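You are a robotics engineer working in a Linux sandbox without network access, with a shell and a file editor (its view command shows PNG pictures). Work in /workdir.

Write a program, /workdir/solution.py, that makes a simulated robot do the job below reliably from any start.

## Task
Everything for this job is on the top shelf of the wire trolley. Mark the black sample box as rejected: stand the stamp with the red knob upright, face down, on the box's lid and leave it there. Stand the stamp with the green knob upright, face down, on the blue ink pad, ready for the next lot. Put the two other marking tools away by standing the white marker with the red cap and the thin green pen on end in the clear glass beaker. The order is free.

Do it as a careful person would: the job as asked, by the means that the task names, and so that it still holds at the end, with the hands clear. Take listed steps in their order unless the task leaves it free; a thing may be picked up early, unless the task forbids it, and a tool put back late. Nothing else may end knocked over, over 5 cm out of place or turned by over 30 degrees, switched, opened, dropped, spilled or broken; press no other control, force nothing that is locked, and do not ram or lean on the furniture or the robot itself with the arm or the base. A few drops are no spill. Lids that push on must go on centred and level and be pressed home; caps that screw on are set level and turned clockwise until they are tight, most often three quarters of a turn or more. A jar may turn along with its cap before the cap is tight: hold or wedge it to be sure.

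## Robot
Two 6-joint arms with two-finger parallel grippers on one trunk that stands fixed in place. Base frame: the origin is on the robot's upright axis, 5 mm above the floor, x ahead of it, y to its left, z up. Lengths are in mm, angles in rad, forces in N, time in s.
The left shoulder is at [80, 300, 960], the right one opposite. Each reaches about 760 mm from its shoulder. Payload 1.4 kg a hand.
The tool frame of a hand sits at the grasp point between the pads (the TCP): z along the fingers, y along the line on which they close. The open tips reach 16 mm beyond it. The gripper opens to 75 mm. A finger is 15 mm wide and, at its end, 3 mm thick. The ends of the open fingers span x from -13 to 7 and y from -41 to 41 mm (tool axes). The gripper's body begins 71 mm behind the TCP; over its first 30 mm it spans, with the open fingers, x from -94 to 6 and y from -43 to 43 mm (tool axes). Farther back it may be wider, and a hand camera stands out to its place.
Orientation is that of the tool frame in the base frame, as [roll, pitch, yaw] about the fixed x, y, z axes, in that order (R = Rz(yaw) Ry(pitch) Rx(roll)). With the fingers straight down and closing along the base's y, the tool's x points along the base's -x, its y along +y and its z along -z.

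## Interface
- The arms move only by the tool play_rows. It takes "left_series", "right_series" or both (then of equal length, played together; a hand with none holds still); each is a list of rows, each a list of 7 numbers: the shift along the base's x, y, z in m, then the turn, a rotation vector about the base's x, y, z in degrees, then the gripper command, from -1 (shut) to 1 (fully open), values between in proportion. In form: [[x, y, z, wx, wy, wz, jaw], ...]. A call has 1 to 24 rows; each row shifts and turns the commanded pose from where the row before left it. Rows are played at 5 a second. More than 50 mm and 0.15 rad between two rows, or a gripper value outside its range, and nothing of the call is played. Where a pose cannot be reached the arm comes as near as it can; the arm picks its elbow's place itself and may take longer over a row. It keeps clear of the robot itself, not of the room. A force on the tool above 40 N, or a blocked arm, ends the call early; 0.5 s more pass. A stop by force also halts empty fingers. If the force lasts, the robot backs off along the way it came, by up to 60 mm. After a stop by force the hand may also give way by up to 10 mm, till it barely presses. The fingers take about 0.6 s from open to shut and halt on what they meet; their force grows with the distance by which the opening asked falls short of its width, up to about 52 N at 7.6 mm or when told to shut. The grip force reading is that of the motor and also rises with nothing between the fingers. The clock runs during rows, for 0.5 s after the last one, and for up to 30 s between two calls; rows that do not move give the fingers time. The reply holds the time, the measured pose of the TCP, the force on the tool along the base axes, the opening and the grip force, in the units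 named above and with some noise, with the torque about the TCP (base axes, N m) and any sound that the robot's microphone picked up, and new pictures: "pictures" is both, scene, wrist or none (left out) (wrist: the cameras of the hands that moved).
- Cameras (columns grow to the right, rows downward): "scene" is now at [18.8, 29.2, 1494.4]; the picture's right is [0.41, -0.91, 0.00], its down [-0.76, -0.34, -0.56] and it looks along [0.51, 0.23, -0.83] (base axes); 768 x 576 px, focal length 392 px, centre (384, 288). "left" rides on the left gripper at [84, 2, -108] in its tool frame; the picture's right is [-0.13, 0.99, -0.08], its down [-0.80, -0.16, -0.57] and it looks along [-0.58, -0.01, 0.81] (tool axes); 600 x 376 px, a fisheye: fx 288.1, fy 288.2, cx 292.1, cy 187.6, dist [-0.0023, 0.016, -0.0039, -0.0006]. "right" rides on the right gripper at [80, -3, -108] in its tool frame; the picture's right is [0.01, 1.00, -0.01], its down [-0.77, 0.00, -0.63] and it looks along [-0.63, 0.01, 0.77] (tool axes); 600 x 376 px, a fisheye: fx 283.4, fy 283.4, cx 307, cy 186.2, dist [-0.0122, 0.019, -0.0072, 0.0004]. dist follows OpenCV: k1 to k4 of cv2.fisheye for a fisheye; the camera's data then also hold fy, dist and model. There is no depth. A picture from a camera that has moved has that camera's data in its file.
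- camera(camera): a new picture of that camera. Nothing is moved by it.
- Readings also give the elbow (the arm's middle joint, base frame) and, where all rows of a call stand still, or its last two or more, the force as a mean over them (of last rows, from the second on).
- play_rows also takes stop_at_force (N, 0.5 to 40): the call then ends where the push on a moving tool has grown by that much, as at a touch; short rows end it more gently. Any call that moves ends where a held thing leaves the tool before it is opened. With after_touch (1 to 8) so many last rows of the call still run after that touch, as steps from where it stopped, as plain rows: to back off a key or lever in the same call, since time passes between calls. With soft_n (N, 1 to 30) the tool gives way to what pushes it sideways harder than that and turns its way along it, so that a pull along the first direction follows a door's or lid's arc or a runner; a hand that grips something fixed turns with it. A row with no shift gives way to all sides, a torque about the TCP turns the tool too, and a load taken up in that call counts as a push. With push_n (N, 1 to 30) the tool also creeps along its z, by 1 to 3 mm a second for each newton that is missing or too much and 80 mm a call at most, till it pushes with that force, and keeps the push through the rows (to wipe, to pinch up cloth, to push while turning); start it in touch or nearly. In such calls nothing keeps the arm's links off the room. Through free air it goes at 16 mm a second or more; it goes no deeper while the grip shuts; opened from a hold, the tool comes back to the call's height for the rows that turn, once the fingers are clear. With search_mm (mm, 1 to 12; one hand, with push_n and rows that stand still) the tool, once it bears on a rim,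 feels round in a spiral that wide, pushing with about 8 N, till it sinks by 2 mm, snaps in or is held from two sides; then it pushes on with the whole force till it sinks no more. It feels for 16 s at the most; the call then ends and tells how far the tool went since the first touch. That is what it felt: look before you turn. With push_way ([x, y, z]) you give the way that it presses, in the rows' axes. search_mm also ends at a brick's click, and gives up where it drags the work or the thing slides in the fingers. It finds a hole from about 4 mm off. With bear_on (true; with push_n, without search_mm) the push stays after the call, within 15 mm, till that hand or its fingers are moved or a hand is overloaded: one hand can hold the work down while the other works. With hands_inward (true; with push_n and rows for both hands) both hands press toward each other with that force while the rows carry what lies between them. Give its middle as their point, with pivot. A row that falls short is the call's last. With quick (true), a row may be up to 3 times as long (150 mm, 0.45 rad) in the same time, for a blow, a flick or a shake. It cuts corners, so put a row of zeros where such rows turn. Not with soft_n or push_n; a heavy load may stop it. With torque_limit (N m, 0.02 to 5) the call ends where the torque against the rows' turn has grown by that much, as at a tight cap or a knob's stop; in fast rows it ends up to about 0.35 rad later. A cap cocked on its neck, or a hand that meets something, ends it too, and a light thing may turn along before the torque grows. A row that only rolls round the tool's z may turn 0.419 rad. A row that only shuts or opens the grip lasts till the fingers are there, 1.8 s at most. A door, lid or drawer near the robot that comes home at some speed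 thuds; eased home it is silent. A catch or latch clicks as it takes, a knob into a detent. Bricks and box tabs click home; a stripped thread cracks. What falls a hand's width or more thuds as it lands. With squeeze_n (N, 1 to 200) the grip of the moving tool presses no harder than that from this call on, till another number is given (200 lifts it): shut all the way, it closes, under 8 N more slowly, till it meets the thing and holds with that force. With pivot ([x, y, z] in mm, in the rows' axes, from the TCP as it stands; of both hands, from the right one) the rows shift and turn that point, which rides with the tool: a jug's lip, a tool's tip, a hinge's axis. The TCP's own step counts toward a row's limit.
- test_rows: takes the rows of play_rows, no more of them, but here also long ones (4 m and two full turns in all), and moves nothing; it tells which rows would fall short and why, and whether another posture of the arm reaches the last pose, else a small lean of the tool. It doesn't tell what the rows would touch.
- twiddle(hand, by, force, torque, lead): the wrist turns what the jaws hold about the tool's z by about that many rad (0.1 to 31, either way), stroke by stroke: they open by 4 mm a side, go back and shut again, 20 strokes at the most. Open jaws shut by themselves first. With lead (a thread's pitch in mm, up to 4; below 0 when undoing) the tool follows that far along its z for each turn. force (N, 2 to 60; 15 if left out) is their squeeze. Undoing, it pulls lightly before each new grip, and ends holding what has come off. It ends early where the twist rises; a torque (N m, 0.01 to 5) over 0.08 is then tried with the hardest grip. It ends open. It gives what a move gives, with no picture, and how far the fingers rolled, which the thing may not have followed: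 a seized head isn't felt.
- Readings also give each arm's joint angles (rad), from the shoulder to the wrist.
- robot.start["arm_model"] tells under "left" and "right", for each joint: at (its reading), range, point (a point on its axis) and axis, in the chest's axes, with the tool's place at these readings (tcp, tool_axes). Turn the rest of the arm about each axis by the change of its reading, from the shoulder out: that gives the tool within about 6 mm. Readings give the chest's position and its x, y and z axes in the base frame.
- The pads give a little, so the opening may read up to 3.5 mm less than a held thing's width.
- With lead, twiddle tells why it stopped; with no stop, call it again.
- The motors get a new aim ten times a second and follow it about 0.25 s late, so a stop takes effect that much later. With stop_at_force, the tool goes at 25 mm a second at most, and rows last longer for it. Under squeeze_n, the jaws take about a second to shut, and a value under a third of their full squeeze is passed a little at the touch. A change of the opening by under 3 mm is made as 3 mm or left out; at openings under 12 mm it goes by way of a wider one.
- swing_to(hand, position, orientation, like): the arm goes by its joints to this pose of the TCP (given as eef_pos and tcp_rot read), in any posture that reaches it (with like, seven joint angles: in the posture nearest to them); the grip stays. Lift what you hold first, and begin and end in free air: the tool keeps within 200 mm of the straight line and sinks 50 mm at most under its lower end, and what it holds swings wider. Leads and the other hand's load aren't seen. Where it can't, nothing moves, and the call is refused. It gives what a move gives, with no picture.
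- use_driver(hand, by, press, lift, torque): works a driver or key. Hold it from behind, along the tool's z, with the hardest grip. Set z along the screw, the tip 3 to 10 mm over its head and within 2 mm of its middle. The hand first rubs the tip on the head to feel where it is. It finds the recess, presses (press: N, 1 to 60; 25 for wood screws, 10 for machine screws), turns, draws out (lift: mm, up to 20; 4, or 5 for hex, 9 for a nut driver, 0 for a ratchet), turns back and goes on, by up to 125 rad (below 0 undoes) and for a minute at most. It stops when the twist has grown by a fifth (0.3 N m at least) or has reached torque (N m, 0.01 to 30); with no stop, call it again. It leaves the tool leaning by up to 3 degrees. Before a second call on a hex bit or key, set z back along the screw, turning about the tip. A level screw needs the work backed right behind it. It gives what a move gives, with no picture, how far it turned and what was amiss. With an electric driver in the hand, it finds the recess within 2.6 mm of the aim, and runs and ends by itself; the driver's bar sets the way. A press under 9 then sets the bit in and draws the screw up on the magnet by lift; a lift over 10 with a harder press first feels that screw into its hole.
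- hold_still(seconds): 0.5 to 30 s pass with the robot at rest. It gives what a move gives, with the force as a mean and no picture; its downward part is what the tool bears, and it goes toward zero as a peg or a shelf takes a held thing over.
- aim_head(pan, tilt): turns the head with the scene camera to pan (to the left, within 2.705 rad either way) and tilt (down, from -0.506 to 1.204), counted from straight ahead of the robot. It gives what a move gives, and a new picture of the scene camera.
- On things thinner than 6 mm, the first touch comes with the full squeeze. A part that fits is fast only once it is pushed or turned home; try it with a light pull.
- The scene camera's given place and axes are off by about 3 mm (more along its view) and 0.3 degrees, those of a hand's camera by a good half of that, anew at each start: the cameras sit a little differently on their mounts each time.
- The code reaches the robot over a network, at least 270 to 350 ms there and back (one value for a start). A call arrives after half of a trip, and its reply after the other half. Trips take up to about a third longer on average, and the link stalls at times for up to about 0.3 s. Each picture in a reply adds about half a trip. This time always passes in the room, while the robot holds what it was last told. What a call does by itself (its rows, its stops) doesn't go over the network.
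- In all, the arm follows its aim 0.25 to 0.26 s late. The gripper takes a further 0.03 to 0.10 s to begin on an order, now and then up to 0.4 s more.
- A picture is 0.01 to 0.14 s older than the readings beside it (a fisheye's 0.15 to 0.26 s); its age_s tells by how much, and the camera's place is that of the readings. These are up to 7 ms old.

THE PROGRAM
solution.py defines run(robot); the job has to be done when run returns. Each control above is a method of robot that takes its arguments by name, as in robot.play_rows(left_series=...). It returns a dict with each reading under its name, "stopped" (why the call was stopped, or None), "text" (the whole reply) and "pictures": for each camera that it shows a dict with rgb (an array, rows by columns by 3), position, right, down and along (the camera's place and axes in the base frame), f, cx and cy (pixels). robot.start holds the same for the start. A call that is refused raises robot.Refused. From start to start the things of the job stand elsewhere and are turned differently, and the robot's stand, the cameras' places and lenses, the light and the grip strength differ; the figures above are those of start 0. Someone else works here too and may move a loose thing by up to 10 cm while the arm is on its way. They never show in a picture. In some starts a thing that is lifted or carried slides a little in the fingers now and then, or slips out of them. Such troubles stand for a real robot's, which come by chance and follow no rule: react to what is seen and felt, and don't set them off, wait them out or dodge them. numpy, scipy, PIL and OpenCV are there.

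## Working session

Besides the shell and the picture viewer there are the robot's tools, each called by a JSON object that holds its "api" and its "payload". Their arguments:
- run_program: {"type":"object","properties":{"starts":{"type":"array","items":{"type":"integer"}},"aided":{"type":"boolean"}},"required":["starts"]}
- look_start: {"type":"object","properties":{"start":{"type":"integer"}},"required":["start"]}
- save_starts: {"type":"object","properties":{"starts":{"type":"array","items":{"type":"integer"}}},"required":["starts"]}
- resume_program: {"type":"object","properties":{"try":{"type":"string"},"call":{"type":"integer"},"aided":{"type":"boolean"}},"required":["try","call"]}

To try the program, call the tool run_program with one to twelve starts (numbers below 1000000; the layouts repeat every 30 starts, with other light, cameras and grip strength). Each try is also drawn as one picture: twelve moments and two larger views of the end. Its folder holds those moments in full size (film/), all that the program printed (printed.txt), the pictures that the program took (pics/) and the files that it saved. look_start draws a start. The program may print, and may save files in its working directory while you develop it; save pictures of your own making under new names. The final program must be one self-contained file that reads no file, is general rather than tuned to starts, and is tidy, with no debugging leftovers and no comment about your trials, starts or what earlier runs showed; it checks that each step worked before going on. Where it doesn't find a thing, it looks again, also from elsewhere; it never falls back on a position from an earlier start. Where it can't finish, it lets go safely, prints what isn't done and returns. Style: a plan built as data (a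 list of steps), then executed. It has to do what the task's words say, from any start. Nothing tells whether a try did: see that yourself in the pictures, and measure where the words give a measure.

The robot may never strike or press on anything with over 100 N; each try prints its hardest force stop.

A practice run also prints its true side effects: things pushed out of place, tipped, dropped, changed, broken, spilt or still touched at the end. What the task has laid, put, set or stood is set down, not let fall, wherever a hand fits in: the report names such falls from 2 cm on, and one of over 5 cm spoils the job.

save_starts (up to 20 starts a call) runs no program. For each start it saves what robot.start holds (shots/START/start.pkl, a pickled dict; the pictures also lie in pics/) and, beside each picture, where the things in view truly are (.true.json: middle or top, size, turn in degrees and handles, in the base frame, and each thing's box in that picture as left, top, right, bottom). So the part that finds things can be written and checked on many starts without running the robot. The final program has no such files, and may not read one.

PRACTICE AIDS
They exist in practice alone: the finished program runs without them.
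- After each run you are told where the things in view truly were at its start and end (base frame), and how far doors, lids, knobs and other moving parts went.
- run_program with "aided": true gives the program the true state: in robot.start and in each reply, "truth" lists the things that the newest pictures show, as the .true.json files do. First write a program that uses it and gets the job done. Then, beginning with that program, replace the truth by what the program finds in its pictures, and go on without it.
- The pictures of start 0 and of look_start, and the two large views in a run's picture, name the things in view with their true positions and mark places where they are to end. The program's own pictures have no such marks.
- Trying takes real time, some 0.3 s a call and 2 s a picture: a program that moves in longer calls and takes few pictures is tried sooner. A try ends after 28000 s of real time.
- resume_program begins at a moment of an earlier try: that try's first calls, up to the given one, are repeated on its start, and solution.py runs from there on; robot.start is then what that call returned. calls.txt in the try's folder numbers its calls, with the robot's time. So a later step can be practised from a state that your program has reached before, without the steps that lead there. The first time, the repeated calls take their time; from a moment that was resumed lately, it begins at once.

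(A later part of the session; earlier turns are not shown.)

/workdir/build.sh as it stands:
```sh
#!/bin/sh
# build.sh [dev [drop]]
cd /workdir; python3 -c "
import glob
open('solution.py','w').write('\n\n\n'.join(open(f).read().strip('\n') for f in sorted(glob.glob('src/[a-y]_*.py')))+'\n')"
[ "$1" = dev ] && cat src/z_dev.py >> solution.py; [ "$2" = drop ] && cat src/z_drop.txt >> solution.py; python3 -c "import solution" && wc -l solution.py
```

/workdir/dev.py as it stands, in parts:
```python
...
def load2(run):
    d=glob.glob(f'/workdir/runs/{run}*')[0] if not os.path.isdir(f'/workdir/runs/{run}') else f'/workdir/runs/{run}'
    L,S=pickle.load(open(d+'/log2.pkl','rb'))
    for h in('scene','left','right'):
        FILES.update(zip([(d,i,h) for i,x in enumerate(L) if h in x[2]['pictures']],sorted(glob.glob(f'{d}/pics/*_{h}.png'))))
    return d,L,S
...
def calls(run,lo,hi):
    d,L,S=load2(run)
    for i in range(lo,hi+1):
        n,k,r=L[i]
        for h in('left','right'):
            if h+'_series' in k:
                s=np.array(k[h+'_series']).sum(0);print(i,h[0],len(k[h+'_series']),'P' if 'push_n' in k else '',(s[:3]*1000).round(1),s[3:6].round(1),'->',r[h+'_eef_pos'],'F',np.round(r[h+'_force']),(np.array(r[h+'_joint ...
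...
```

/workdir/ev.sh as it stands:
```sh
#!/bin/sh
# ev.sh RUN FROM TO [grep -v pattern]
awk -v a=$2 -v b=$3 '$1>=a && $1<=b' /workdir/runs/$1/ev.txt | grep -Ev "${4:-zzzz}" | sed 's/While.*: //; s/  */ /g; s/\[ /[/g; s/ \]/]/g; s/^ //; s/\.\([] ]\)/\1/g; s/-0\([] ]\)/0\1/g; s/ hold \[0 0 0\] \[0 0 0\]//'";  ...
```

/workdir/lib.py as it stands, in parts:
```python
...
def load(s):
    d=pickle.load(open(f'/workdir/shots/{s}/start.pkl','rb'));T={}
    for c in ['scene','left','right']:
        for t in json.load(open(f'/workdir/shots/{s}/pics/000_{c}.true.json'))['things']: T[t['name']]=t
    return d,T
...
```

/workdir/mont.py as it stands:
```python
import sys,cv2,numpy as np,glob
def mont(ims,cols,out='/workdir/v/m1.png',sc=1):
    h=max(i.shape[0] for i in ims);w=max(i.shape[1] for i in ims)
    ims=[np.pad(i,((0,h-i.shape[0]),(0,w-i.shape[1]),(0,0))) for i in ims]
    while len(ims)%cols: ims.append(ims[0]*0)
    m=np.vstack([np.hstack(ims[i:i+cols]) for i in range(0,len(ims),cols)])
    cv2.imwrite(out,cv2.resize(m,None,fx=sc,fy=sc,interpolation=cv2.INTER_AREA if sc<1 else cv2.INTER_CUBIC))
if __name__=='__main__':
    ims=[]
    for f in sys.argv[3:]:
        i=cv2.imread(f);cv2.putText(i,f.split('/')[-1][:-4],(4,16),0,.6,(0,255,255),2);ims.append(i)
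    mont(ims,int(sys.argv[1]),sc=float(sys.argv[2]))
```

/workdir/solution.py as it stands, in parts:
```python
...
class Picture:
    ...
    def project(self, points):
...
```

{"api": "run_program", "payload": {"starts": [122,127,131,133], "aided": true}}

```text
start 122: the program ran to its end; ended at 668 s after 340 calls; force stops 0; side effects: none; picture: runs/018_start122/film.png
truly, at the start (base frame, mm): reject stamp middle [556.0, 35.0, 640.0], turned 4.0 degrees; sample box middle [403.0, 183.0, 617.0], turned 4.0 degrees; pass stamp middle [554.0, 165.0, 626.0], turned 4.0 degrees; ink pad middle [556.0, 35.0, 596.0], turned 4.0 degrees; marker pen middle [386.0, 12.0, 598.0], turned 4.0 degrees; lab beaker middle [556.0, -105.0, 636.0], turned 4.0 degrees; pen middle [437.0, -107.0, 594.0], turned 4.0 degrees; filled resin mould middle [572.0, 265.0, 602.0], turned 4.0 degrees
truly, at the end (base frame, mm): reject stamp middle [402.0, 183.0, 683.0], turned 4.0 degrees; sample box middle [404.0, 183.0, 617.0], turned 4.0 degrees; pass stamp middle [560.0, 31.0, 640.0], turned 7.0 degrees; ink pad middle [554.0, 35.0, 596.0], turned 4.0 degrees; marker pen middle [565.0, -108.0, 656.0], turned -32.0 degrees; lab beaker middle [556.0, -105.0, 636.0], turned 4.0 degrees; pen middle [546.0, -92.0, 656.0], turned 69.0 degrees
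truly, parts that move: bake oven door turns from 0 (shut) to 100 (open) degrees: 0 at the start, 0 to 0 on the way, 0 at the end; bake oven door latch turns from 0 (shut) to 90 (open) degrees: 0 at the start, 0 to 0 on the way, 0 at the end
the red stamp slipped out of the fingers.
the marker is no longer where it was.
the green stamp is no longer where it was.
the pen slipped out of the fingers.
the pen slipped out of the fingers.

start 127: the program ran to its end; ended at 453 s after 243 calls; force stops 0; side effects: none; picture: runs/018_start127/film.png
truly, at the start (base frame, mm): reject stamp middle [452.0, 65.0, 628.0], turned 6.0 degrees; sample box middle [294.0, 208.0, 604.0], turned 6.0 degrees; pass stamp middle [445.0, 195.0, 614.0], turned 6.0 degrees; ink pad middle [452.0, 65.0, 584.0], turned 6.0 degrees; marker pen middle [283.0, 37.0, 586.0], turned 6.0 degrees; lab beaker middle [457.0, -75.0, 625.0], turned 6.0 degrees; pen middle [339.0, -81.0, 582.0], turned 6.0 degrees; filled resin mould middle [460.0, 296.0, 590.0], turned 6.0 degrees
truly, at the end (base frame, mm): reject stamp middle [294.0, 207.0, 668.0], turned 6.0 degrees; sample box middle [294.0, 208.0, 604.0], turned 6.0 degrees; pass stamp middle [453.0, 66.0, 628.0], turned 6.0 degrees; ink pad middle [452.0, 66.0, 584.0], turned 6.0 degrees; marker pen middle [470.0, -86.0, 647.0], turned -39.0 degrees; lab beaker middle [459.0, -77.0, 625.0], turned 7.0 degrees; pen middle [457.0, -95.0, 647.0], turned -43.0 degrees; filled resin mould middle [460.0, 296.0, 590.0], turned 6.0 degrees
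the marker is no longer where it was.
the arm was held up on its way.

start 131: the program ran to its end; ended at 602 s after 298 calls; force stops 0; side effects: none; picture: runs/018_start131/film.png
truly, at the start (base frame, mm): reject stamp middle [477.0, 67.0, 641.0], turned 6.0 degrees; sample box middle [322.0, 211.0, 619.0], turned 6.0 degrees; pass stamp middle [473.0, 197.0, 627.0], turned 6.0 degrees; ink pad middle [477.0, 67.0, 597.0], turned 6.0 degrees; marker pen middle [308.0, 40.0, 599.0], turned 6.0 degrees; lab beaker middle [481.0, -73.0, 638.0], turned 6.0 degrees; pen middle [363.0, -78.0, 595.0], turned 6.0 degrees; filled resin mould middle [489.0, 297.0, 603.0], turned 6.0 degrees
truly, at the end (base frame, mm): reject stamp middle [323.0, 209.0, 685.0], turned 6.0 degrees; sample box middle [322.0, 211.0, 619.0], turned 6.0 degrees; pass stamp middle [475.0, 68.0, 641.0], turned 6.0 degrees; ink pad middle [476.0, 67.0, 597.0], turned 6.0 degrees; marker pen middle [494.0, -81.0, 660.0], turned -20.0 degrees; lab beaker middle [481.0, -74.0, 638.0], turned 6.0 degrees; pen middle [494.0, -66.0, 656.0], turned -11.0 degrees; filled resin mould middle [489.0, 297.0, 603.0], turned 6.0 degrees
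truly, parts that move: bake oven door turns from 0 (shut) to 100 (open) degrees: 0 at the start, 0 to 0 on the way, 0 at the end; bake oven door latch turns from 0 (shut) to 90 (open) degrees: 0 at the start, 0 to 0 on the way, 0 at the end
the red stamp slipped out of the fingers.
the pen slipped out of the fingers.
the pen is no longer where it was.
the pen slipped out of the fingers.

start 133: the program ran to its end; ended at 369 s after 204 calls; force stops 0; side effects: none; picture: runs/018_start133/film.png
truly, at the start (base frame, mm): reject stamp middle [505.0, -62.0, 633.0], turned -2.0 degrees; sample box middle [370.0, 102.0, 610.0], turned -2.0 degrees; pass stamp middle [517.0, 68.0, 619.0], turned -2.0 degrees; ink pad middle [505.0, -62.0, 589.0], turned -2.0 degrees; marker pen middle [334.0, -65.0, 591.0], turned -2.0 degrees; lab beaker middle [489.0, -201.0, 629.0], turned -2.0 degrees; pen middle [372.0, -189.0, 587.0], turned -2.0 degrees; filled resin mould middle [547.0, 165.0, 595.0], turned -2.0 degrees
truly, at the end (base frame, mm): reject stamp middle [376.0, 107.0, 676.0], turned -71.0 degrees; sample box middle [370.0, 102.0, 610.0], turned -2.0 degrees; pass stamp middle [507.0, -63.0, 633.0], turned -2.0 degrees; ink pad middle [505.0, -62.0, 589.0], turned -2.0 degrees; marker pen middle [497.0, -216.0, 652.0], turned -59.0 degrees; lab beaker middle [490.0, -202.0, 629.0], turned -2.0 degrees; pen middle [501.0, -198.0, 647.0], turned -7.0 degrees
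truly, parts that move: bake oven door turns from 0 (shut) to 100 (open) degrees: 0 at the start, 0 to 0 on the way, 0 at the end; bake oven door latch turns from 0 (shut) to 90 (open) degrees: 0 at the start, 0 to 0 on the way, 0 at the end
```

```bash
cd /workdir && for s in 122 131 127; do echo == $s; ./ev.sh 018_start$s 0 9999 'look|settle' | grep -B4 -E "ODD" | cut -c1-130; done; python3 - <<'E'
from dev import *
for s in (122,131):
    d,L,S=load2('018_start%d'%s)
    for i,(n,k,r) in enumerate(L):
        if r.get('stopped') and 'left the tool' in r['stopped']: calls('018_start%d'%s,i,i)
E
```

```text
== 122
16 fix l [0.1 -0.2 -0.9] [-0.2 0 -0.1]
18 fingers l 0 28.7
20 fix l [-0.4 0.2 -0.4] [-0.1 0.1 -0.1] hold [-1.3 -0.6 -0.4] [0.2 -0.9 -0.2]
21 SET_DOWN 
22 ODD stopped in row 4 (left hand): the held thing left the tool; the commanded pose is now the measured one []
--
229 travel l [469 30 805] y40 t0
230 fix r [-0.6 -0.2 -0.1] [0 -0.2 -0.1]
231 fix l [-4.8 0.9 1.7] [0 0.1 -0.2]
232 sight [2.7 -1.5 0.4] [0 0 0]
233 ODD stopped in row 9 (right hand): the held thing left the tool; the commanded pose is now the measured one []
--
252 touch 2 4.4 [-3.9 -1.8]
253 fingers r 0 11.1
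255 fix r [0.1 -1.8 -0.7] [0 0.2 -0.3] hold [-0.4 -2.1 0.8] [-0.2 0.3 -0.9]
256 SET_DOWN 
257 ODD stopped in row 5 (right hand): the held thing left the tool; the commanded pose is now the measured one []
== 131
17 fix l [0.7 -0.2 -0.6] [-0.1 -0.2 0]
19 fingers l 0 29.2
21 fix l [-0.4 0.7 -0.3] [0 0.1 -0.1] hold [0.7 0.6 -1.9] [-0.1 0.5 0.3]
22 SET_DOWN 
23 ODD stopped in row 4 (left hand): the held thing left the tool; the commanded pose is now the measured one []
--
188 travel l [366 153 927] y19 t0
189 fix r [-0.2 -0.1 0] [0 0 0]
190 fix l [-1.3 -4.5 2] [-0.1 0.1 0.3]
191 sight [-0.5 0.1 0.1] [0 0 0]
192 ODD stopped in row 6 (right hand): the held thing left the tool; the commanded pose is now the measured one []
--
237 travel l [479 175 982] y-40 t20
238 fix r [0.2 -0.2 -0.3] [0 0 0]
239 fix l [1.2 -0.4 5.7] [0.2 0.3 0]
240 sight [-0.1 -0.1 -0.2] [0 0 0]
241 ODD stopped in row 9 (right hand): the held thing left the tool; the commanded pose is now the measured one []
== 127
117 fingers l 42 41.9
119 fix l [1.1 1.1 -1.2] [0 0.2 -0.2]
120 PICK_UP 
121 fingers l 42 41.9
122 ODD None [(left hand out of reach, approached as far as the arm can, "row 1 (row 1: the arm would meet the robots body; short 
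22 l 12  [-145.7  148.1   75.2] [-0.7 -0.1  9.6] -> [524.0, 68.1, 729.6] F [-0.  2.  0.] [26.6 57.2  0.  79.9 17.  91.9  6.7] 0.0 stopped in row 4 (left hand): the held thing left the tool; the commanded pose is now the measured one
233 r 24  [ 88.4  76.9 308.9] [  16.6 -102.1   50.8] -> [494.3, -178.0, 703.7] F [-1.  1. -0.] [ 6.3 57.4  0.  89.2 18.8 69.9 23.4] 0.0 stopped in row 9 (right hand): the held thing left the tool; the commanded pose is now the measured one
257 r 20  [-103.6   84.5   14.1] [ 2.1 -4.9 52.5] -> [427.1, -134.8, 747.2] F [-0. -0.  0.] [ 24.   40.5   0.  105.6  21.1 100.5  46.6] 0.0 stopped in row 5 (right hand): the held thing left the tool; the commanded pose is now the measured one
23 l 12  [-148.2  145.5   73.6] [-0.6 -0.9  0.8] -> [443.6, 101.4, 731.6] F [-1.  0. -0.] [27.6 56.3  0.  78.9 39.7 91.1  2.1] 0.0 stopped in row 4 (left hand): the held thing left the tool; the commanded pose is now the measured one
192 r 21  [140.3   2.5 235.5] [ 39.4 -73.8 -37.5] -> [433.1, -3.1, 727.2] F [ 2.  2. -1.] [ 43.   53.8   0.   87.   19.  105.3   8.8] 0.0 stopped in row 6 (right hand): the held thing left the tool; the commanded pose is now the measured one
241 r 16  [152.7 -23.1 244.3] [ 44.3 -67.9 -29.4] -> [444.0, 3.1, 805.6] F [ 0. -0.  0.] [ 41.9  35.8   0.  106.5  -1.5 103.1   9.2] 0.0 stopped in row 9 (right hand): the held thing left the tool; the commanded pose is now the measured one
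```

```bash
cd /workdir && ./build.sh && cmp solution.py final_017.txt && md5sum solution.py
```

```text
1504 solution.py
f56503e4381b12dd07c478c9f5a3eb48  solution.py
```

{"api": "run_program", "payload": {"starts": [132,134,135,136,137,138,140,141,144,146,149,151]}}

```text
start 132: the program ran to its end; ended at 460 s after 244 calls; force stops 0; side effects: none; picture: runs/019_start132/film.png
truly, at the start (base frame, mm): reject stamp middle [543.0, -187.0, 627.0], turned -5.0 degrees; sample box middle [416.0, -16.0, 603.0], turned -5.0 degrees; pass stamp middle [562.0, -58.0, 613.0], turned -5.0 degrees; ink pad middle [543.0, -187.0, 583.0], turned -5.0 degrees; marker pen middle [372.0, -182.0, 585.0], turned -5.0 degrees; lab beaker middle [521.0, -325.0, 624.0], turned -5.0 degrees; pen middle [404.0, -308.0, 581.0], turned -5.0 degrees
truly, at the end (base frame, mm): reject stamp middle [416.0, -17.0, 667.0], turned 13.0 degrees; sample box middle [416.0, -16.0, 603.0], turned -5.0 degrees; pass stamp middle [542.0, -187.0, 627.0], turned -3.0 degrees; ink pad middle [543.0, -186.0, 583.0], turned -5.0 degrees; marker pen middle [525.0, -340.0, 647.0], turned -65.0 degrees; lab beaker middle [521.0, -325.0, 624.0], turned -5.0 degrees; pen middle [536.0, -328.0, 643.0], turned -62.0 degrees
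truly, parts that move: bake oven door latch turns from 0 (shut) to 90 (open) degrees: 0 at the start, 0 to 0 on the way, 0 at the end; bake oven door turns from 0 (shut) to 100 (open) degrees: 0 at the start, 0 to 0 on the way, 0 at the end
While trying to stand the pen in the beaker: the pen slipped out of the fingers.

start 134: the program ran to its end; ended at 360 s after 195 calls; force stops 0; side effects: none; picture: runs/019_start134/film.png
truly, at the start (base frame, mm): reject stamp middle [583.0, -71.0, 628.0], turned -5.0 degrees; sample box middle [457.0, 99.0, 606.0], turned -5.0 degrees; pass stamp middle [602.0, 57.0, 614.0], turned -5.0 degrees; ink pad middle [583.0, -71.0, 584.0], turned -5.0 degrees; marker pen middle [412.0, -66.0, 586.0], turned -5.0 degrees; lab beaker middle [561.0, -210.0, 625.0], turned -5.0 degrees; pen middle [444.0, -192.0, 582.0], turned -5.0 degrees; filled resin mould middle [637.0, 153.0, 590.0], turned -5.0 degrees
truly, at the end (base frame, mm): reject stamp middle [455.0, 94.0, 672.0], turned 15.0 degrees; sample box middle [457.0, 99.0, 606.0], turned -5.0 degrees; pass stamp middle [585.0, -74.0, 628.0], turned -5.0 degrees; ink pad middle [584.0, -72.0, 584.0], turned -5.0 degrees; marker pen middle [575.0, -199.0, 648.0], turned 60.0 degrees; lab beaker middle [563.0, -209.0, 625.0], turned -5.0 degrees; pen middle [573.0, -218.0, 643.0], turned -1.0 degrees
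truly, parts that move: bake oven door latch turns from 0 (shut) to 90 (open) degrees: 0 at the start, 0 to 0 on the way, 0 at the end; bake oven door turns from 0 (shut) to 100 (open) degrees: 0 at the start, 0 to 0 on the way, 0 at the end

start 135: the program ran to its end; ended at 405 s after 220 calls; force stops 0; side effects: none; picture: runs/019_start135/film.png
truly, at the start (base frame, mm): reject stamp middle [542.0, -22.0, 636.0], turned 4.0 degrees; sample box middle [391.0, 127.0, 614.0], turned 4.0 degrees; pass stamp middle [541.0, 108.0, 622.0], turned 4.0 degrees; ink pad middle [542.0, -22.0, 592.0], turned 4.0 degrees; marker pen middle [372.0, -43.0, 594.0], turned 4.0 degrees; lab beaker middle [541.0, -162.0, 633.0], turned 4.0 degrees; pen middle [423.0, -163.0, 590.0], turned 4.0 degrees
truly, at the end (base frame, mm): reject stamp middle [391.0, 128.0, 680.0], turned 35.0 degrees; sample box middle [391.0, 127.0, 614.0], turned 4.0 degrees; pass stamp middle [543.0, -22.0, 636.0], turned 4.0 degrees; ink pad middle [543.0, -23.0, 592.0], turned 4.0 degrees; marker pen middle [560.0, -155.0, 656.0], turned 43.0 degrees; lab beaker middle [543.0, -162.0, 633.0], turned 4.0 degrees; pen middle [551.0, -172.0, 651.0], turned -11.0 degrees
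truly, parts that move: bake oven door latch turns from 0 (shut) to 90 (open) degrees: 0 at the start, 0 to 0 on the way, 0 at the end; bake oven door turns from 0 (shut) to 100 (open) degrees: 0 at the start, 0 to 0 on the way, 0 at the end
While trying to stand the marker in the beaker: the marker is no longer where it was.

start 136: the program ran to its end; ended at 430 s after 212 calls; force stops 0; side effects: none; picture: runs/019_start136/film.png
truly, at the start (base frame, mm): reject stamp middle [496.0, -17.0, 629.0], turned 6.0 degrees; sample box middle [340.0, 127.0, 606.0], turned 6.0 degrees; pass stamp middle [491.0, 113.0, 615.0], turned 6.0 degrees; ink pad middle [496.0, -17.0, 585.0], turned 6.0 degrees; marker pen middle [327.0, -44.0, 587.0], turned 6.0 degrees; lab beaker middle [500.0, -157.0, 625.0], turned 6.0 degrees; pen middle [382.0, -161.0, 583.0], turned 6.0 degrees; filled resin mould middle [507.0, 214.0, 591.0], turned 6.0 degrees
truly, at the end (base frame, mm): reject stamp middle [340.0, 123.0, 672.0], turned 37.0 degrees; sample box middle [340.0, 127.0, 606.0], turned 6.0 degrees; pass stamp middle [498.0, -20.0, 629.0], turned 6.0 degrees; ink pad middle [497.0, -17.0, 585.0], turned 6.0 degrees; marker pen middle [512.0, -169.0, 648.0], turned -65.0 degrees; lab beaker middle [499.0, -157.0, 625.0], turned 5.0 degrees; pen middle [508.0, -147.0, 644.0], turned 6.0 degrees
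truly, parts that move: bake oven door latch turns from 0 (shut) to 90 (open) degrees: 0 at the start, 0 to 0 on the way, 0 at the end
While trying to stand the marker in the beaker: the marker is no longer where it was.
While trying to stand the marker in the beaker: the marker is no longer where it was.

start 137: the program ran to its end; ended at 400 s after 210 calls; force stops 0; side effects: none; picture: runs/019_start137/film.png
truly, at the start (base frame, mm): reject stamp middle [591.0, -4.0, 632.0], turned -3.0 degrees; sample box middle [459.0, 162.0, 610.0], turned -3.0 degrees; pass stamp middle [606.0, 126.0, 618.0], turned -3.0 degrees; ink pad middle [591.0, -4.0, 588.0], turned -3.0 degrees; marker pen middle [420.0, -4.0, 590.0], turned -3.0 degrees; lab beaker middle [573.0, -143.0, 629.0], turned -3.0 degrees; pen middle [456.0, -129.0, 586.0], turned -3.0 degrees
truly, at the end (base frame, mm): reject stamp middle [458.0, 162.0, 676.0], turned 27.0 degrees; sample box middle [459.0, 162.0, 610.0], turned -3.0 degrees; pass stamp middle [592.0, -4.0, 632.0], turned -2.0 degrees; ink pad middle [591.0, -3.0, 588.0], turned -3.0 degrees; marker pen middle [585.0, -130.0, 651.0], turned 56.0 degrees; lab beaker middle [575.0, -140.0, 629.0], turned -4.0 degrees; pen middle [576.0, -156.0, 648.0], turned -35.0 degrees
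truly, parts that move: bake oven door turns from 0 (shut) to 100 (open) degrees: 0 at the start, 0 to 0 on the way, 0 at the end; bake oven door latch turns from 0 (shut) to 90 (open) degrees: 0 at the start, 0 to 0 on the way, 0 at the end

start 138: the program ran to its end; ended at 353 s after 189 calls; force stops 0; side effects: none; picture: runs/019_start138/film.png
truly, at the start (base frame, mm): reject stamp middle [621.0, 40.0, 640.0], turned -5.0 degrees; sample box middle [496.0, 211.0, 615.0], turned -5.0 degrees; pass stamp middle [641.0, 168.0, 626.0], turned -5.0 degrees; ink pad middle [621.0, 40.0, 596.0], turned -5.0 degrees; marker pen middle [450.0, 46.0, 598.0], turned -5.0 degrees; lab beaker middle [598.0, -98.0, 636.0], turned -5.0 degrees; pen middle [481.0, -80.0, 594.0], turned -5.0 degrees; filled resin mould middle [676.0, 264.0, 602.0], turned -5.0 degrees
truly, at the end (base frame, mm): reject stamp middle [498.0, 210.0, 678.0], turned -6.0 degrees; sample box middle [496.0, 211.0, 615.0], turned -5.0 degrees; pass stamp middle [624.0, 38.0, 640.0], turned 4.0 degrees; ink pad middle [621.0, 39.0, 596.0], turned -5.0 degrees; marker pen middle [611.0, -111.0, 660.0], turned -44.0 degrees; lab beaker middle [599.0, -98.0, 636.0], turned -6.0 degrees; pen middle [610.0, -97.0, 654.0], turned -17.0 degrees
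truly, parts that move: bake oven door turns from 0 (shut) to 100 (open) degrees: 0 at the start, 0 to 0 on the way, 0 at the end; bake oven door latch turns from 0 (shut) to 90 (open) degrees: 0 at the start, 0 to 0 on the way, 0 at the end

start 140: the program ran to its end; ended at 433 s after 224 calls; force stops 0; side effects: none; picture: runs/019_start140/film.png
truly, at the start (base frame, mm): reject stamp middle [472.0, -4.0, 645.0], turned 5.0 degrees; sample box middle [317.0, 140.0, 622.0], turned 5.0 degrees; pass stamp middle [467.0, 125.0, 631.0], turned 5.0 degrees; ink pad middle [472.0, -4.0, 601.0], turned 5.0 degrees; marker pen middle [302.0, -30.0, 603.0], turned 5.0 degrees; lab beaker middle [475.0, -145.0, 641.0], turned 5.0 degrees; pen middle [356.0, -148.0, 599.0], turned 5.0 degrees; filled resin mould middle [484.0, 226.0, 607.0], turned 5.0 degrees
truly, at the end (base frame, mm): reject stamp middle [316.0, 136.0, 687.0], turned 37.0 degrees; sample box middle [317.0, 140.0, 622.0], turned 5.0 degrees; pass stamp middle [475.0, -7.0, 645.0], turned 4.0 degrees; ink pad middle [472.0, -5.0, 601.0], turned 5.0 degrees; marker pen middle [488.0, -154.0, 664.0], turned -38.0 degrees; lab beaker middle [476.0, -144.0, 641.0], turned 5.0 degrees; pen middle [493.0, -139.0, 661.0], turned -36.0 degrees; filled resin mould middle [484.0, 226.0, 607.0], turned 5.0 degrees
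While trying to stand the marker in the beaker: the marker slipped out of the fingers.

start 141: the program ran to its end; ended at 383 s after 205 calls; force stops 0; side effects: none; picture: runs/019_start141/film.png
truly, at the start (base frame, mm): reject stamp middle [560.0, -11.0, 627.0], turned 5.0 degrees; sample box middle [406.0, 134.0, 603.0], turned 5.0 degrees; pass stamp middle [556.0, 119.0, 613.0], turned 5.0 degrees; ink pad middle [560.0, -11.0, 583.0], turned 5.0 degrees; marker pen middle [391.0, -36.0, 585.0], turned 5.0 degrees; lab beaker middle [562.0, -151.0, 624.0], turned 5.0 degrees; pen middle [444.0, -155.0, 581.0], turned 5.0 degrees; filled resin mould middle [573.0, 219.0, 589.0], turned 5.0 degrees
truly, at the end (base frame, mm): reject stamp middle [401.0, 130.0, 667.0], turned 16.0 degrees; sample box middle [406.0, 134.0, 603.0], turned 5.0 degrees; pass stamp middle [560.0, -11.0, 627.0], turned 5.0 degrees; ink pad middle [561.0, -12.0, 583.0], turned 5.0 degrees; marker pen middle [579.0, -157.0, 647.0], turned -31.0 degrees; lab beaker middle [564.0, -151.0, 624.0], turned 6.0 degrees; pen middle [571.0, -143.0, 642.0], turned 19.0 degrees
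truly, parts that move: bake oven door latch turns from 0 (shut) to 90 (open) degrees: 0 at the start, 0 to 0 on the way, 0 at the end; bake oven door turns from 0 (shut) to 100 (open) degrees: 0 at the start, 0 to 0 on the way, 0 at the end

start 144: the program ran to its end; ended at 349 s after 190 calls; force stops 0; side effects: none; picture: runs/019_start144/film.png
truly, at the start (base frame, mm): reject stamp middle [573.0, 12.0, 638.0], turned 5.0 degrees; sample box middle [420.0, 159.0, 615.0], turned 5.0 degrees; pass stamp middle [570.0, 142.0, 624.0], turned 5.0 degrees; ink pad middle [573.0, 12.0, 594.0], turned 5.0 degrees; marker pen middle [403.0, -12.0, 596.0], turned 5.0 degrees; lab beaker middle [574.0, -128.0, 635.0], turned 5.0 degrees; pen middle [456.0, -131.0, 592.0], turned 5.0 degrees; filled resin mould middle [588.0, 242.0, 600.0], turned 5.0 degrees
truly, at the end (base frame, mm): reject stamp middle [419.0, 160.0, 680.0], turned 5.0 degrees; sample box middle [421.0, 159.0, 615.0], turned 5.0 degrees; pass stamp middle [573.0, 11.0, 638.0], turned 4.0 degrees; ink pad middle [575.0, 12.0, 594.0], turned 5.0 degrees; marker pen middle [584.0, -142.0, 658.0], turned -48.0 degrees; lab beaker middle [575.0, -128.0, 635.0], turned 5.0 degrees; pen middle [579.0, -116.0, 653.0], turned 35.0 degrees
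truly, parts that move: bake oven door latch turns from 0 (shut) to 90 (open) degrees: 0 at the start, 0 to 0 on the way, 0 at the end; bake oven door turns from 0 (shut) to 100 (open) degrees: 0 at the start, 0 to 0 on the way, 0 at the end

start 146: the program ran to its end; ended at 473 s after 238 calls; force stops 0; side effects: none; picture: runs/019_start146/film.png
truly, at the start (base frame, mm): reject stamp middle [614.0, 36.0, 636.0], turned -1.0 degrees; sample box middle [477.0, 198.0, 614.0], turned -1.0 degrees; pass stamp middle [625.0, 166.0, 622.0], turned -1.0 degrees; ink pad middle [614.0, 36.0, 592.0], turned -1.0 degrees; marker pen middle [443.0, 31.0, 594.0], turned -1.0 degrees; lab beaker middle [600.0, -103.0, 633.0], turned -1.0 degrees; pen middle [483.0, -93.0, 590.0], turned -1.0 degrees
truly, at the end (base frame, mm): reject stamp middle [478.0, 200.0, 680.0], turned 18.0 degrees; sample box middle [478.0, 199.0, 614.0], turned -1.0 degrees; pass stamp middle [620.0, 32.0, 636.0], turned -1.0 degrees; ink pad middle [615.0, 36.0, 592.0], turned -1.0 degrees; marker pen middle [623.0, -104.0, 657.0], turned -23.0 degrees; lab beaker middle [606.0, -101.0, 633.0], turned -1.0 degrees; pen middle [614.0, -94.0, 651.0], turned 22.0 degrees
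truly, parts that move: bake oven door turns from 0 (shut) to 100 (open) degrees: 0 at the start, 0 to 0 on the way, 0 at the end; bake oven door latch turns from 0 (shut) to 90 (open) degrees: 0 at the start, 0 to 0 on the way, 0 at the end
While trying to stand the marker in the beaker: the marker slipped out of the fingers.

start 149: the program ran to its end; ended at 402 s after 224 calls; force stops 0; side effects: none; picture: runs/019_start149/film.png
truly, at the start (base frame, mm): reject stamp middle [613.0, 157.0, 629.0], turned 1.0 degrees; sample box middle [469.0, 313.0, 605.0], turned 1.0 degrees; pass stamp middle [618.0, 287.0, 615.0], turned 1.0 degrees; ink pad middle [613.0, 157.0, 585.0], turned 1.0 degrees; marker pen middle [442.0, 144.0, 587.0], turned 1.0 degrees; lab beaker middle [606.0, 17.0, 626.0], turned 1.0 degrees; pen middle [487.0, 22.0, 583.0], turned 1.0 degrees
truly, at the end (base frame, mm): reject stamp middle [470.0, 313.0, 669.0], turned 21.0 degrees; sample box middle [469.0, 313.0, 605.0], turned 1.0 degrees; pass stamp middle [613.0, 154.0, 629.0], turned 1.0 degrees; ink pad middle [613.0, 156.0, 585.0], turned 1.0 degrees; marker pen middle [606.0, 1.0, 649.0], turned -115.0 degrees; lab beaker middle [607.0, 17.0, 626.0], turned 1.0 degrees; pen middle [619.0, 21.0, 643.0], turned -19.0 degrees
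truly, parts that move: bake oven door turns from 0 (shut) to 100 (open) degrees: 0 at the start, 0 to 0 on the way, 0 at the end; bake oven door latch turns from 0 (shut) to 90 (open) degrees: 0 at the start, 0 to 0 on the way, 0 at the end
While trying to stand the pen in the beaker: the pen is no longer where it was.

start 151: the program ran to its end; ended at 355 s after 193 calls; force stops 0; side effects: none; picture: runs/019_start151/film.png
truly, at the start (base frame, mm): reject stamp middle [610.0, 25.0, 644.0], turned 2.0 degrees; sample box middle [465.0, 180.0, 619.0], turned 2.0 degrees; pass stamp middle [614.0, 155.0, 630.0], turned 2.0 degrees; ink pad middle [610.0, 25.0, 600.0], turned 2.0 degrees; marker pen middle [439.0, 11.0, 602.0], turned 2.0 degrees; lab beaker middle [603.0, -115.0, 640.0], turned 2.0 degrees; pen middle [485.0, -111.0, 598.0], turned 2.0 degrees
truly, at the end (base frame, mm): reject stamp middle [464.0, 182.0, 683.0], turned 1.0 degrees; sample box middle [465.0, 180.0, 619.0], turned 2.0 degrees; pass stamp middle [613.0, 24.0, 644.0], turned 2.0 degrees; ink pad middle [611.0, 27.0, 600.0], turned 2.0 degrees; marker pen middle [626.0, -128.0, 663.0], turned -74.0 degrees; lab beaker middle [616.0, -114.0, 640.0], turned 0.0 degrees; pen middle [624.0, -107.0, 658.0], turned 30.0 degrees
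truly, parts that move: bake oven door turns from 0 (shut) to 100 (open) degrees: 0 at the start, 0 to 0 on the way, 0 at the end; bake oven door latch turns from 0 (shut) to 90 (open) degrees: 0 at the start, 0 to 0 on the way, 0 at the end
```

```bash
cd /workdir; cat > t40.py <<'E'
from dev import *
import json
pads={122:(556,35),123:(553,99),124:(621,37),125:(579,-66),126:(552,216),127:(452,65),128:(591,39),129:(584,194),130:(590,118),131:(477,67),133:(505,-62),139:(633,-79),132:(543,-187),134:(583,-71),135:(542,-22),136:(496,-17),137:(591,-4),138:(621,40),140:(472,-4),141:(560,-11),144:(573,12),146:(614,36),149:(613,157),151:(610,25)}
ims=[]
for s,(x,y) in pads.items():
    f=sorted(glob.glob('runs/01[79]_start%d/pics/*_scene.png'%s))[-1];c=json.load(open(f[:-3]+'json'));im=cv2.imread(f)
    p=Picture(dict(c,rgb=im[...,::-1]));u=p.project(np.array([x-60,y+35,640.])).astype(int)
    im=cv2.resize((255*(im[u[1]-62:u[1]+62,u[0]-105:u[0]+105]/255.)**.75).astype('uint8'),None,fx=1.9,fy=1.9,interpolation=cv2.INTER_CUBIC)
    cv2.putText(im,str(s),(4,16),0,.6,(0,255,255),2);ims.append(im)
mont(ims,4)
E
python3 t40.py; cat runs/01[79]_*/printed.txt | sed 's/.*: //' | sort | uniq -c; grep -l slipped runs/01[79]_*/printed.txt | wc -l; cmp solution.py runs/019_start151/solution.py && echo same
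```

```text
      2 something is in the hand's way.
      2 the beaker is no longer where it was.
      1 the fingers missed the pen.
      1 the green stamp slipped out of the fingers.
      7 the marker is no longer where it was.
      6 the marker slipped out of the fingers.
      5 the pen is no longer where it was.
      2 the pen slipped out of the fingers.
7
same
```

View /workdir/v/m1.png

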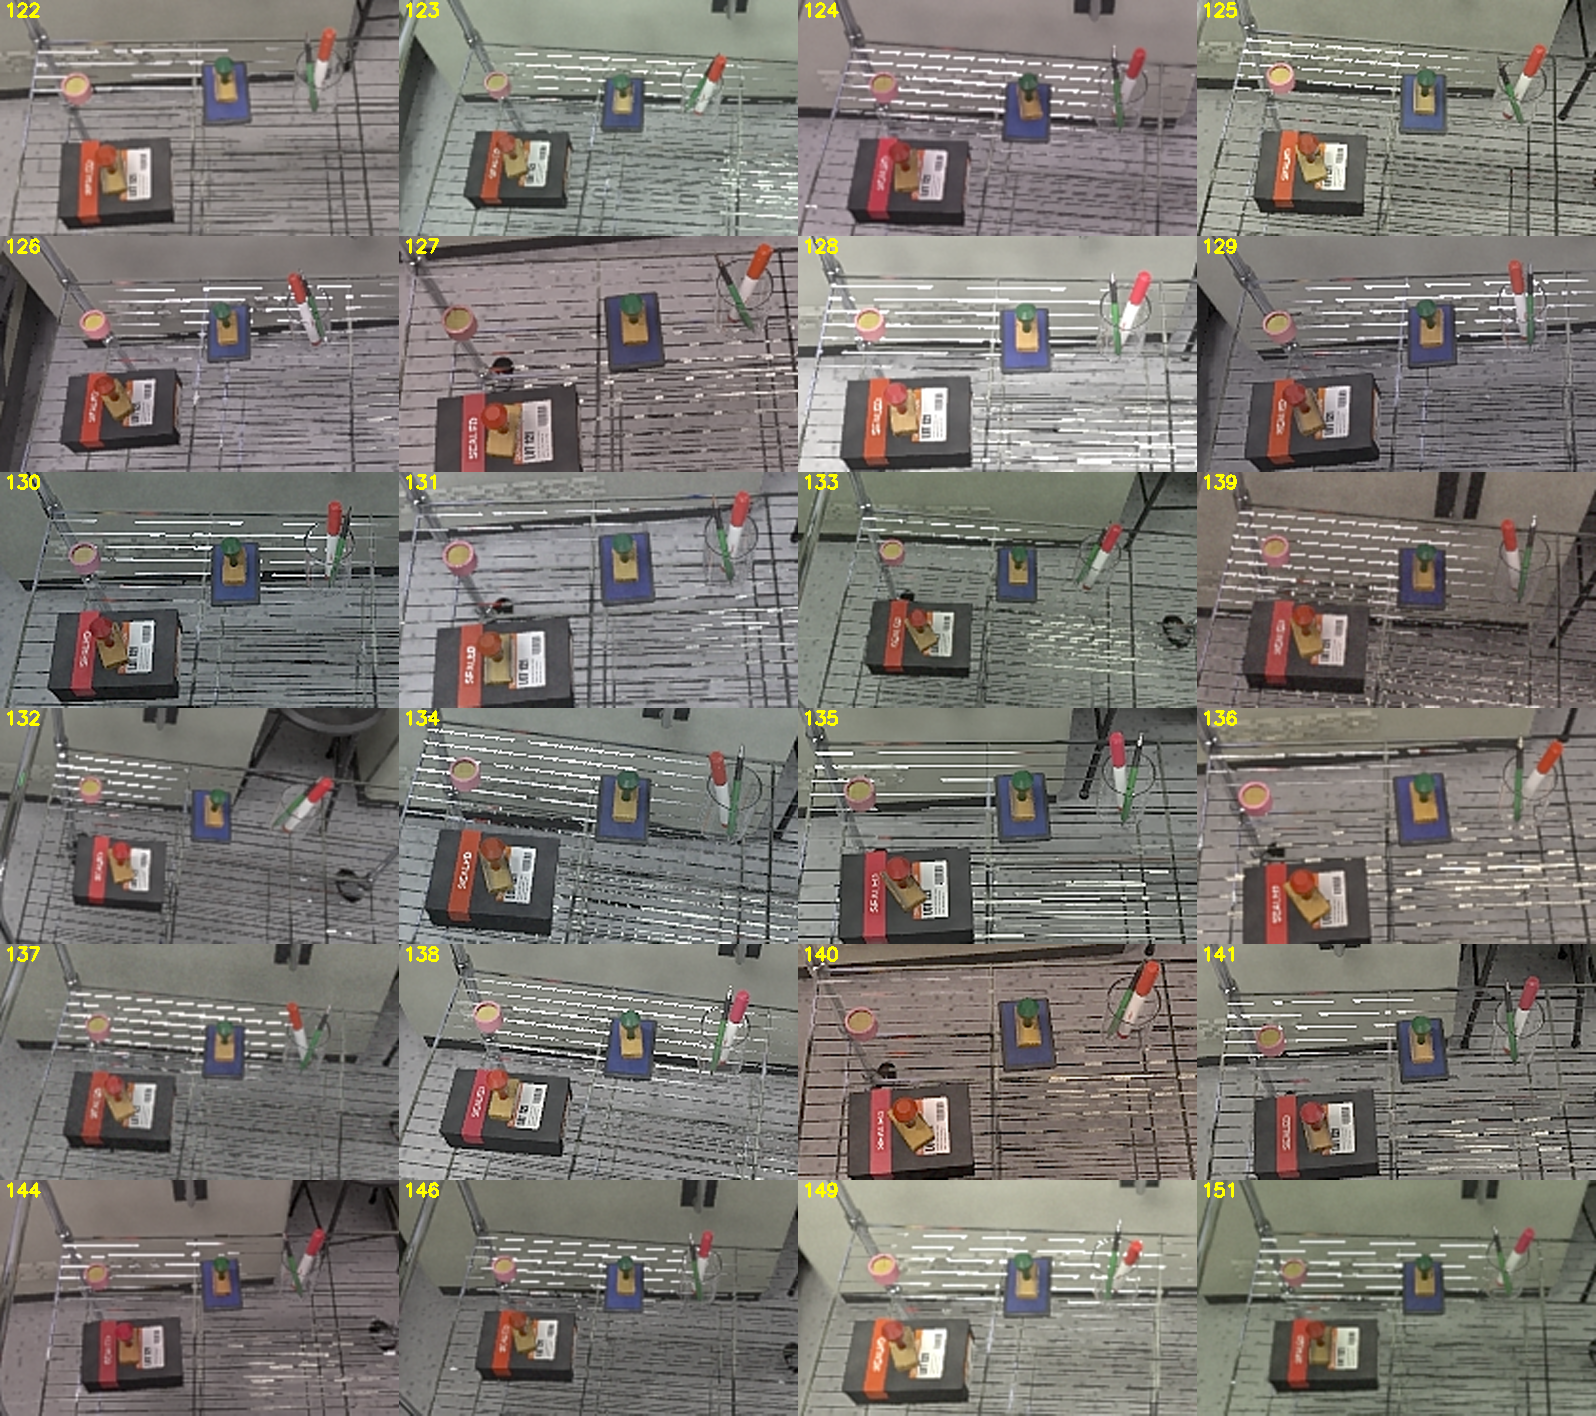

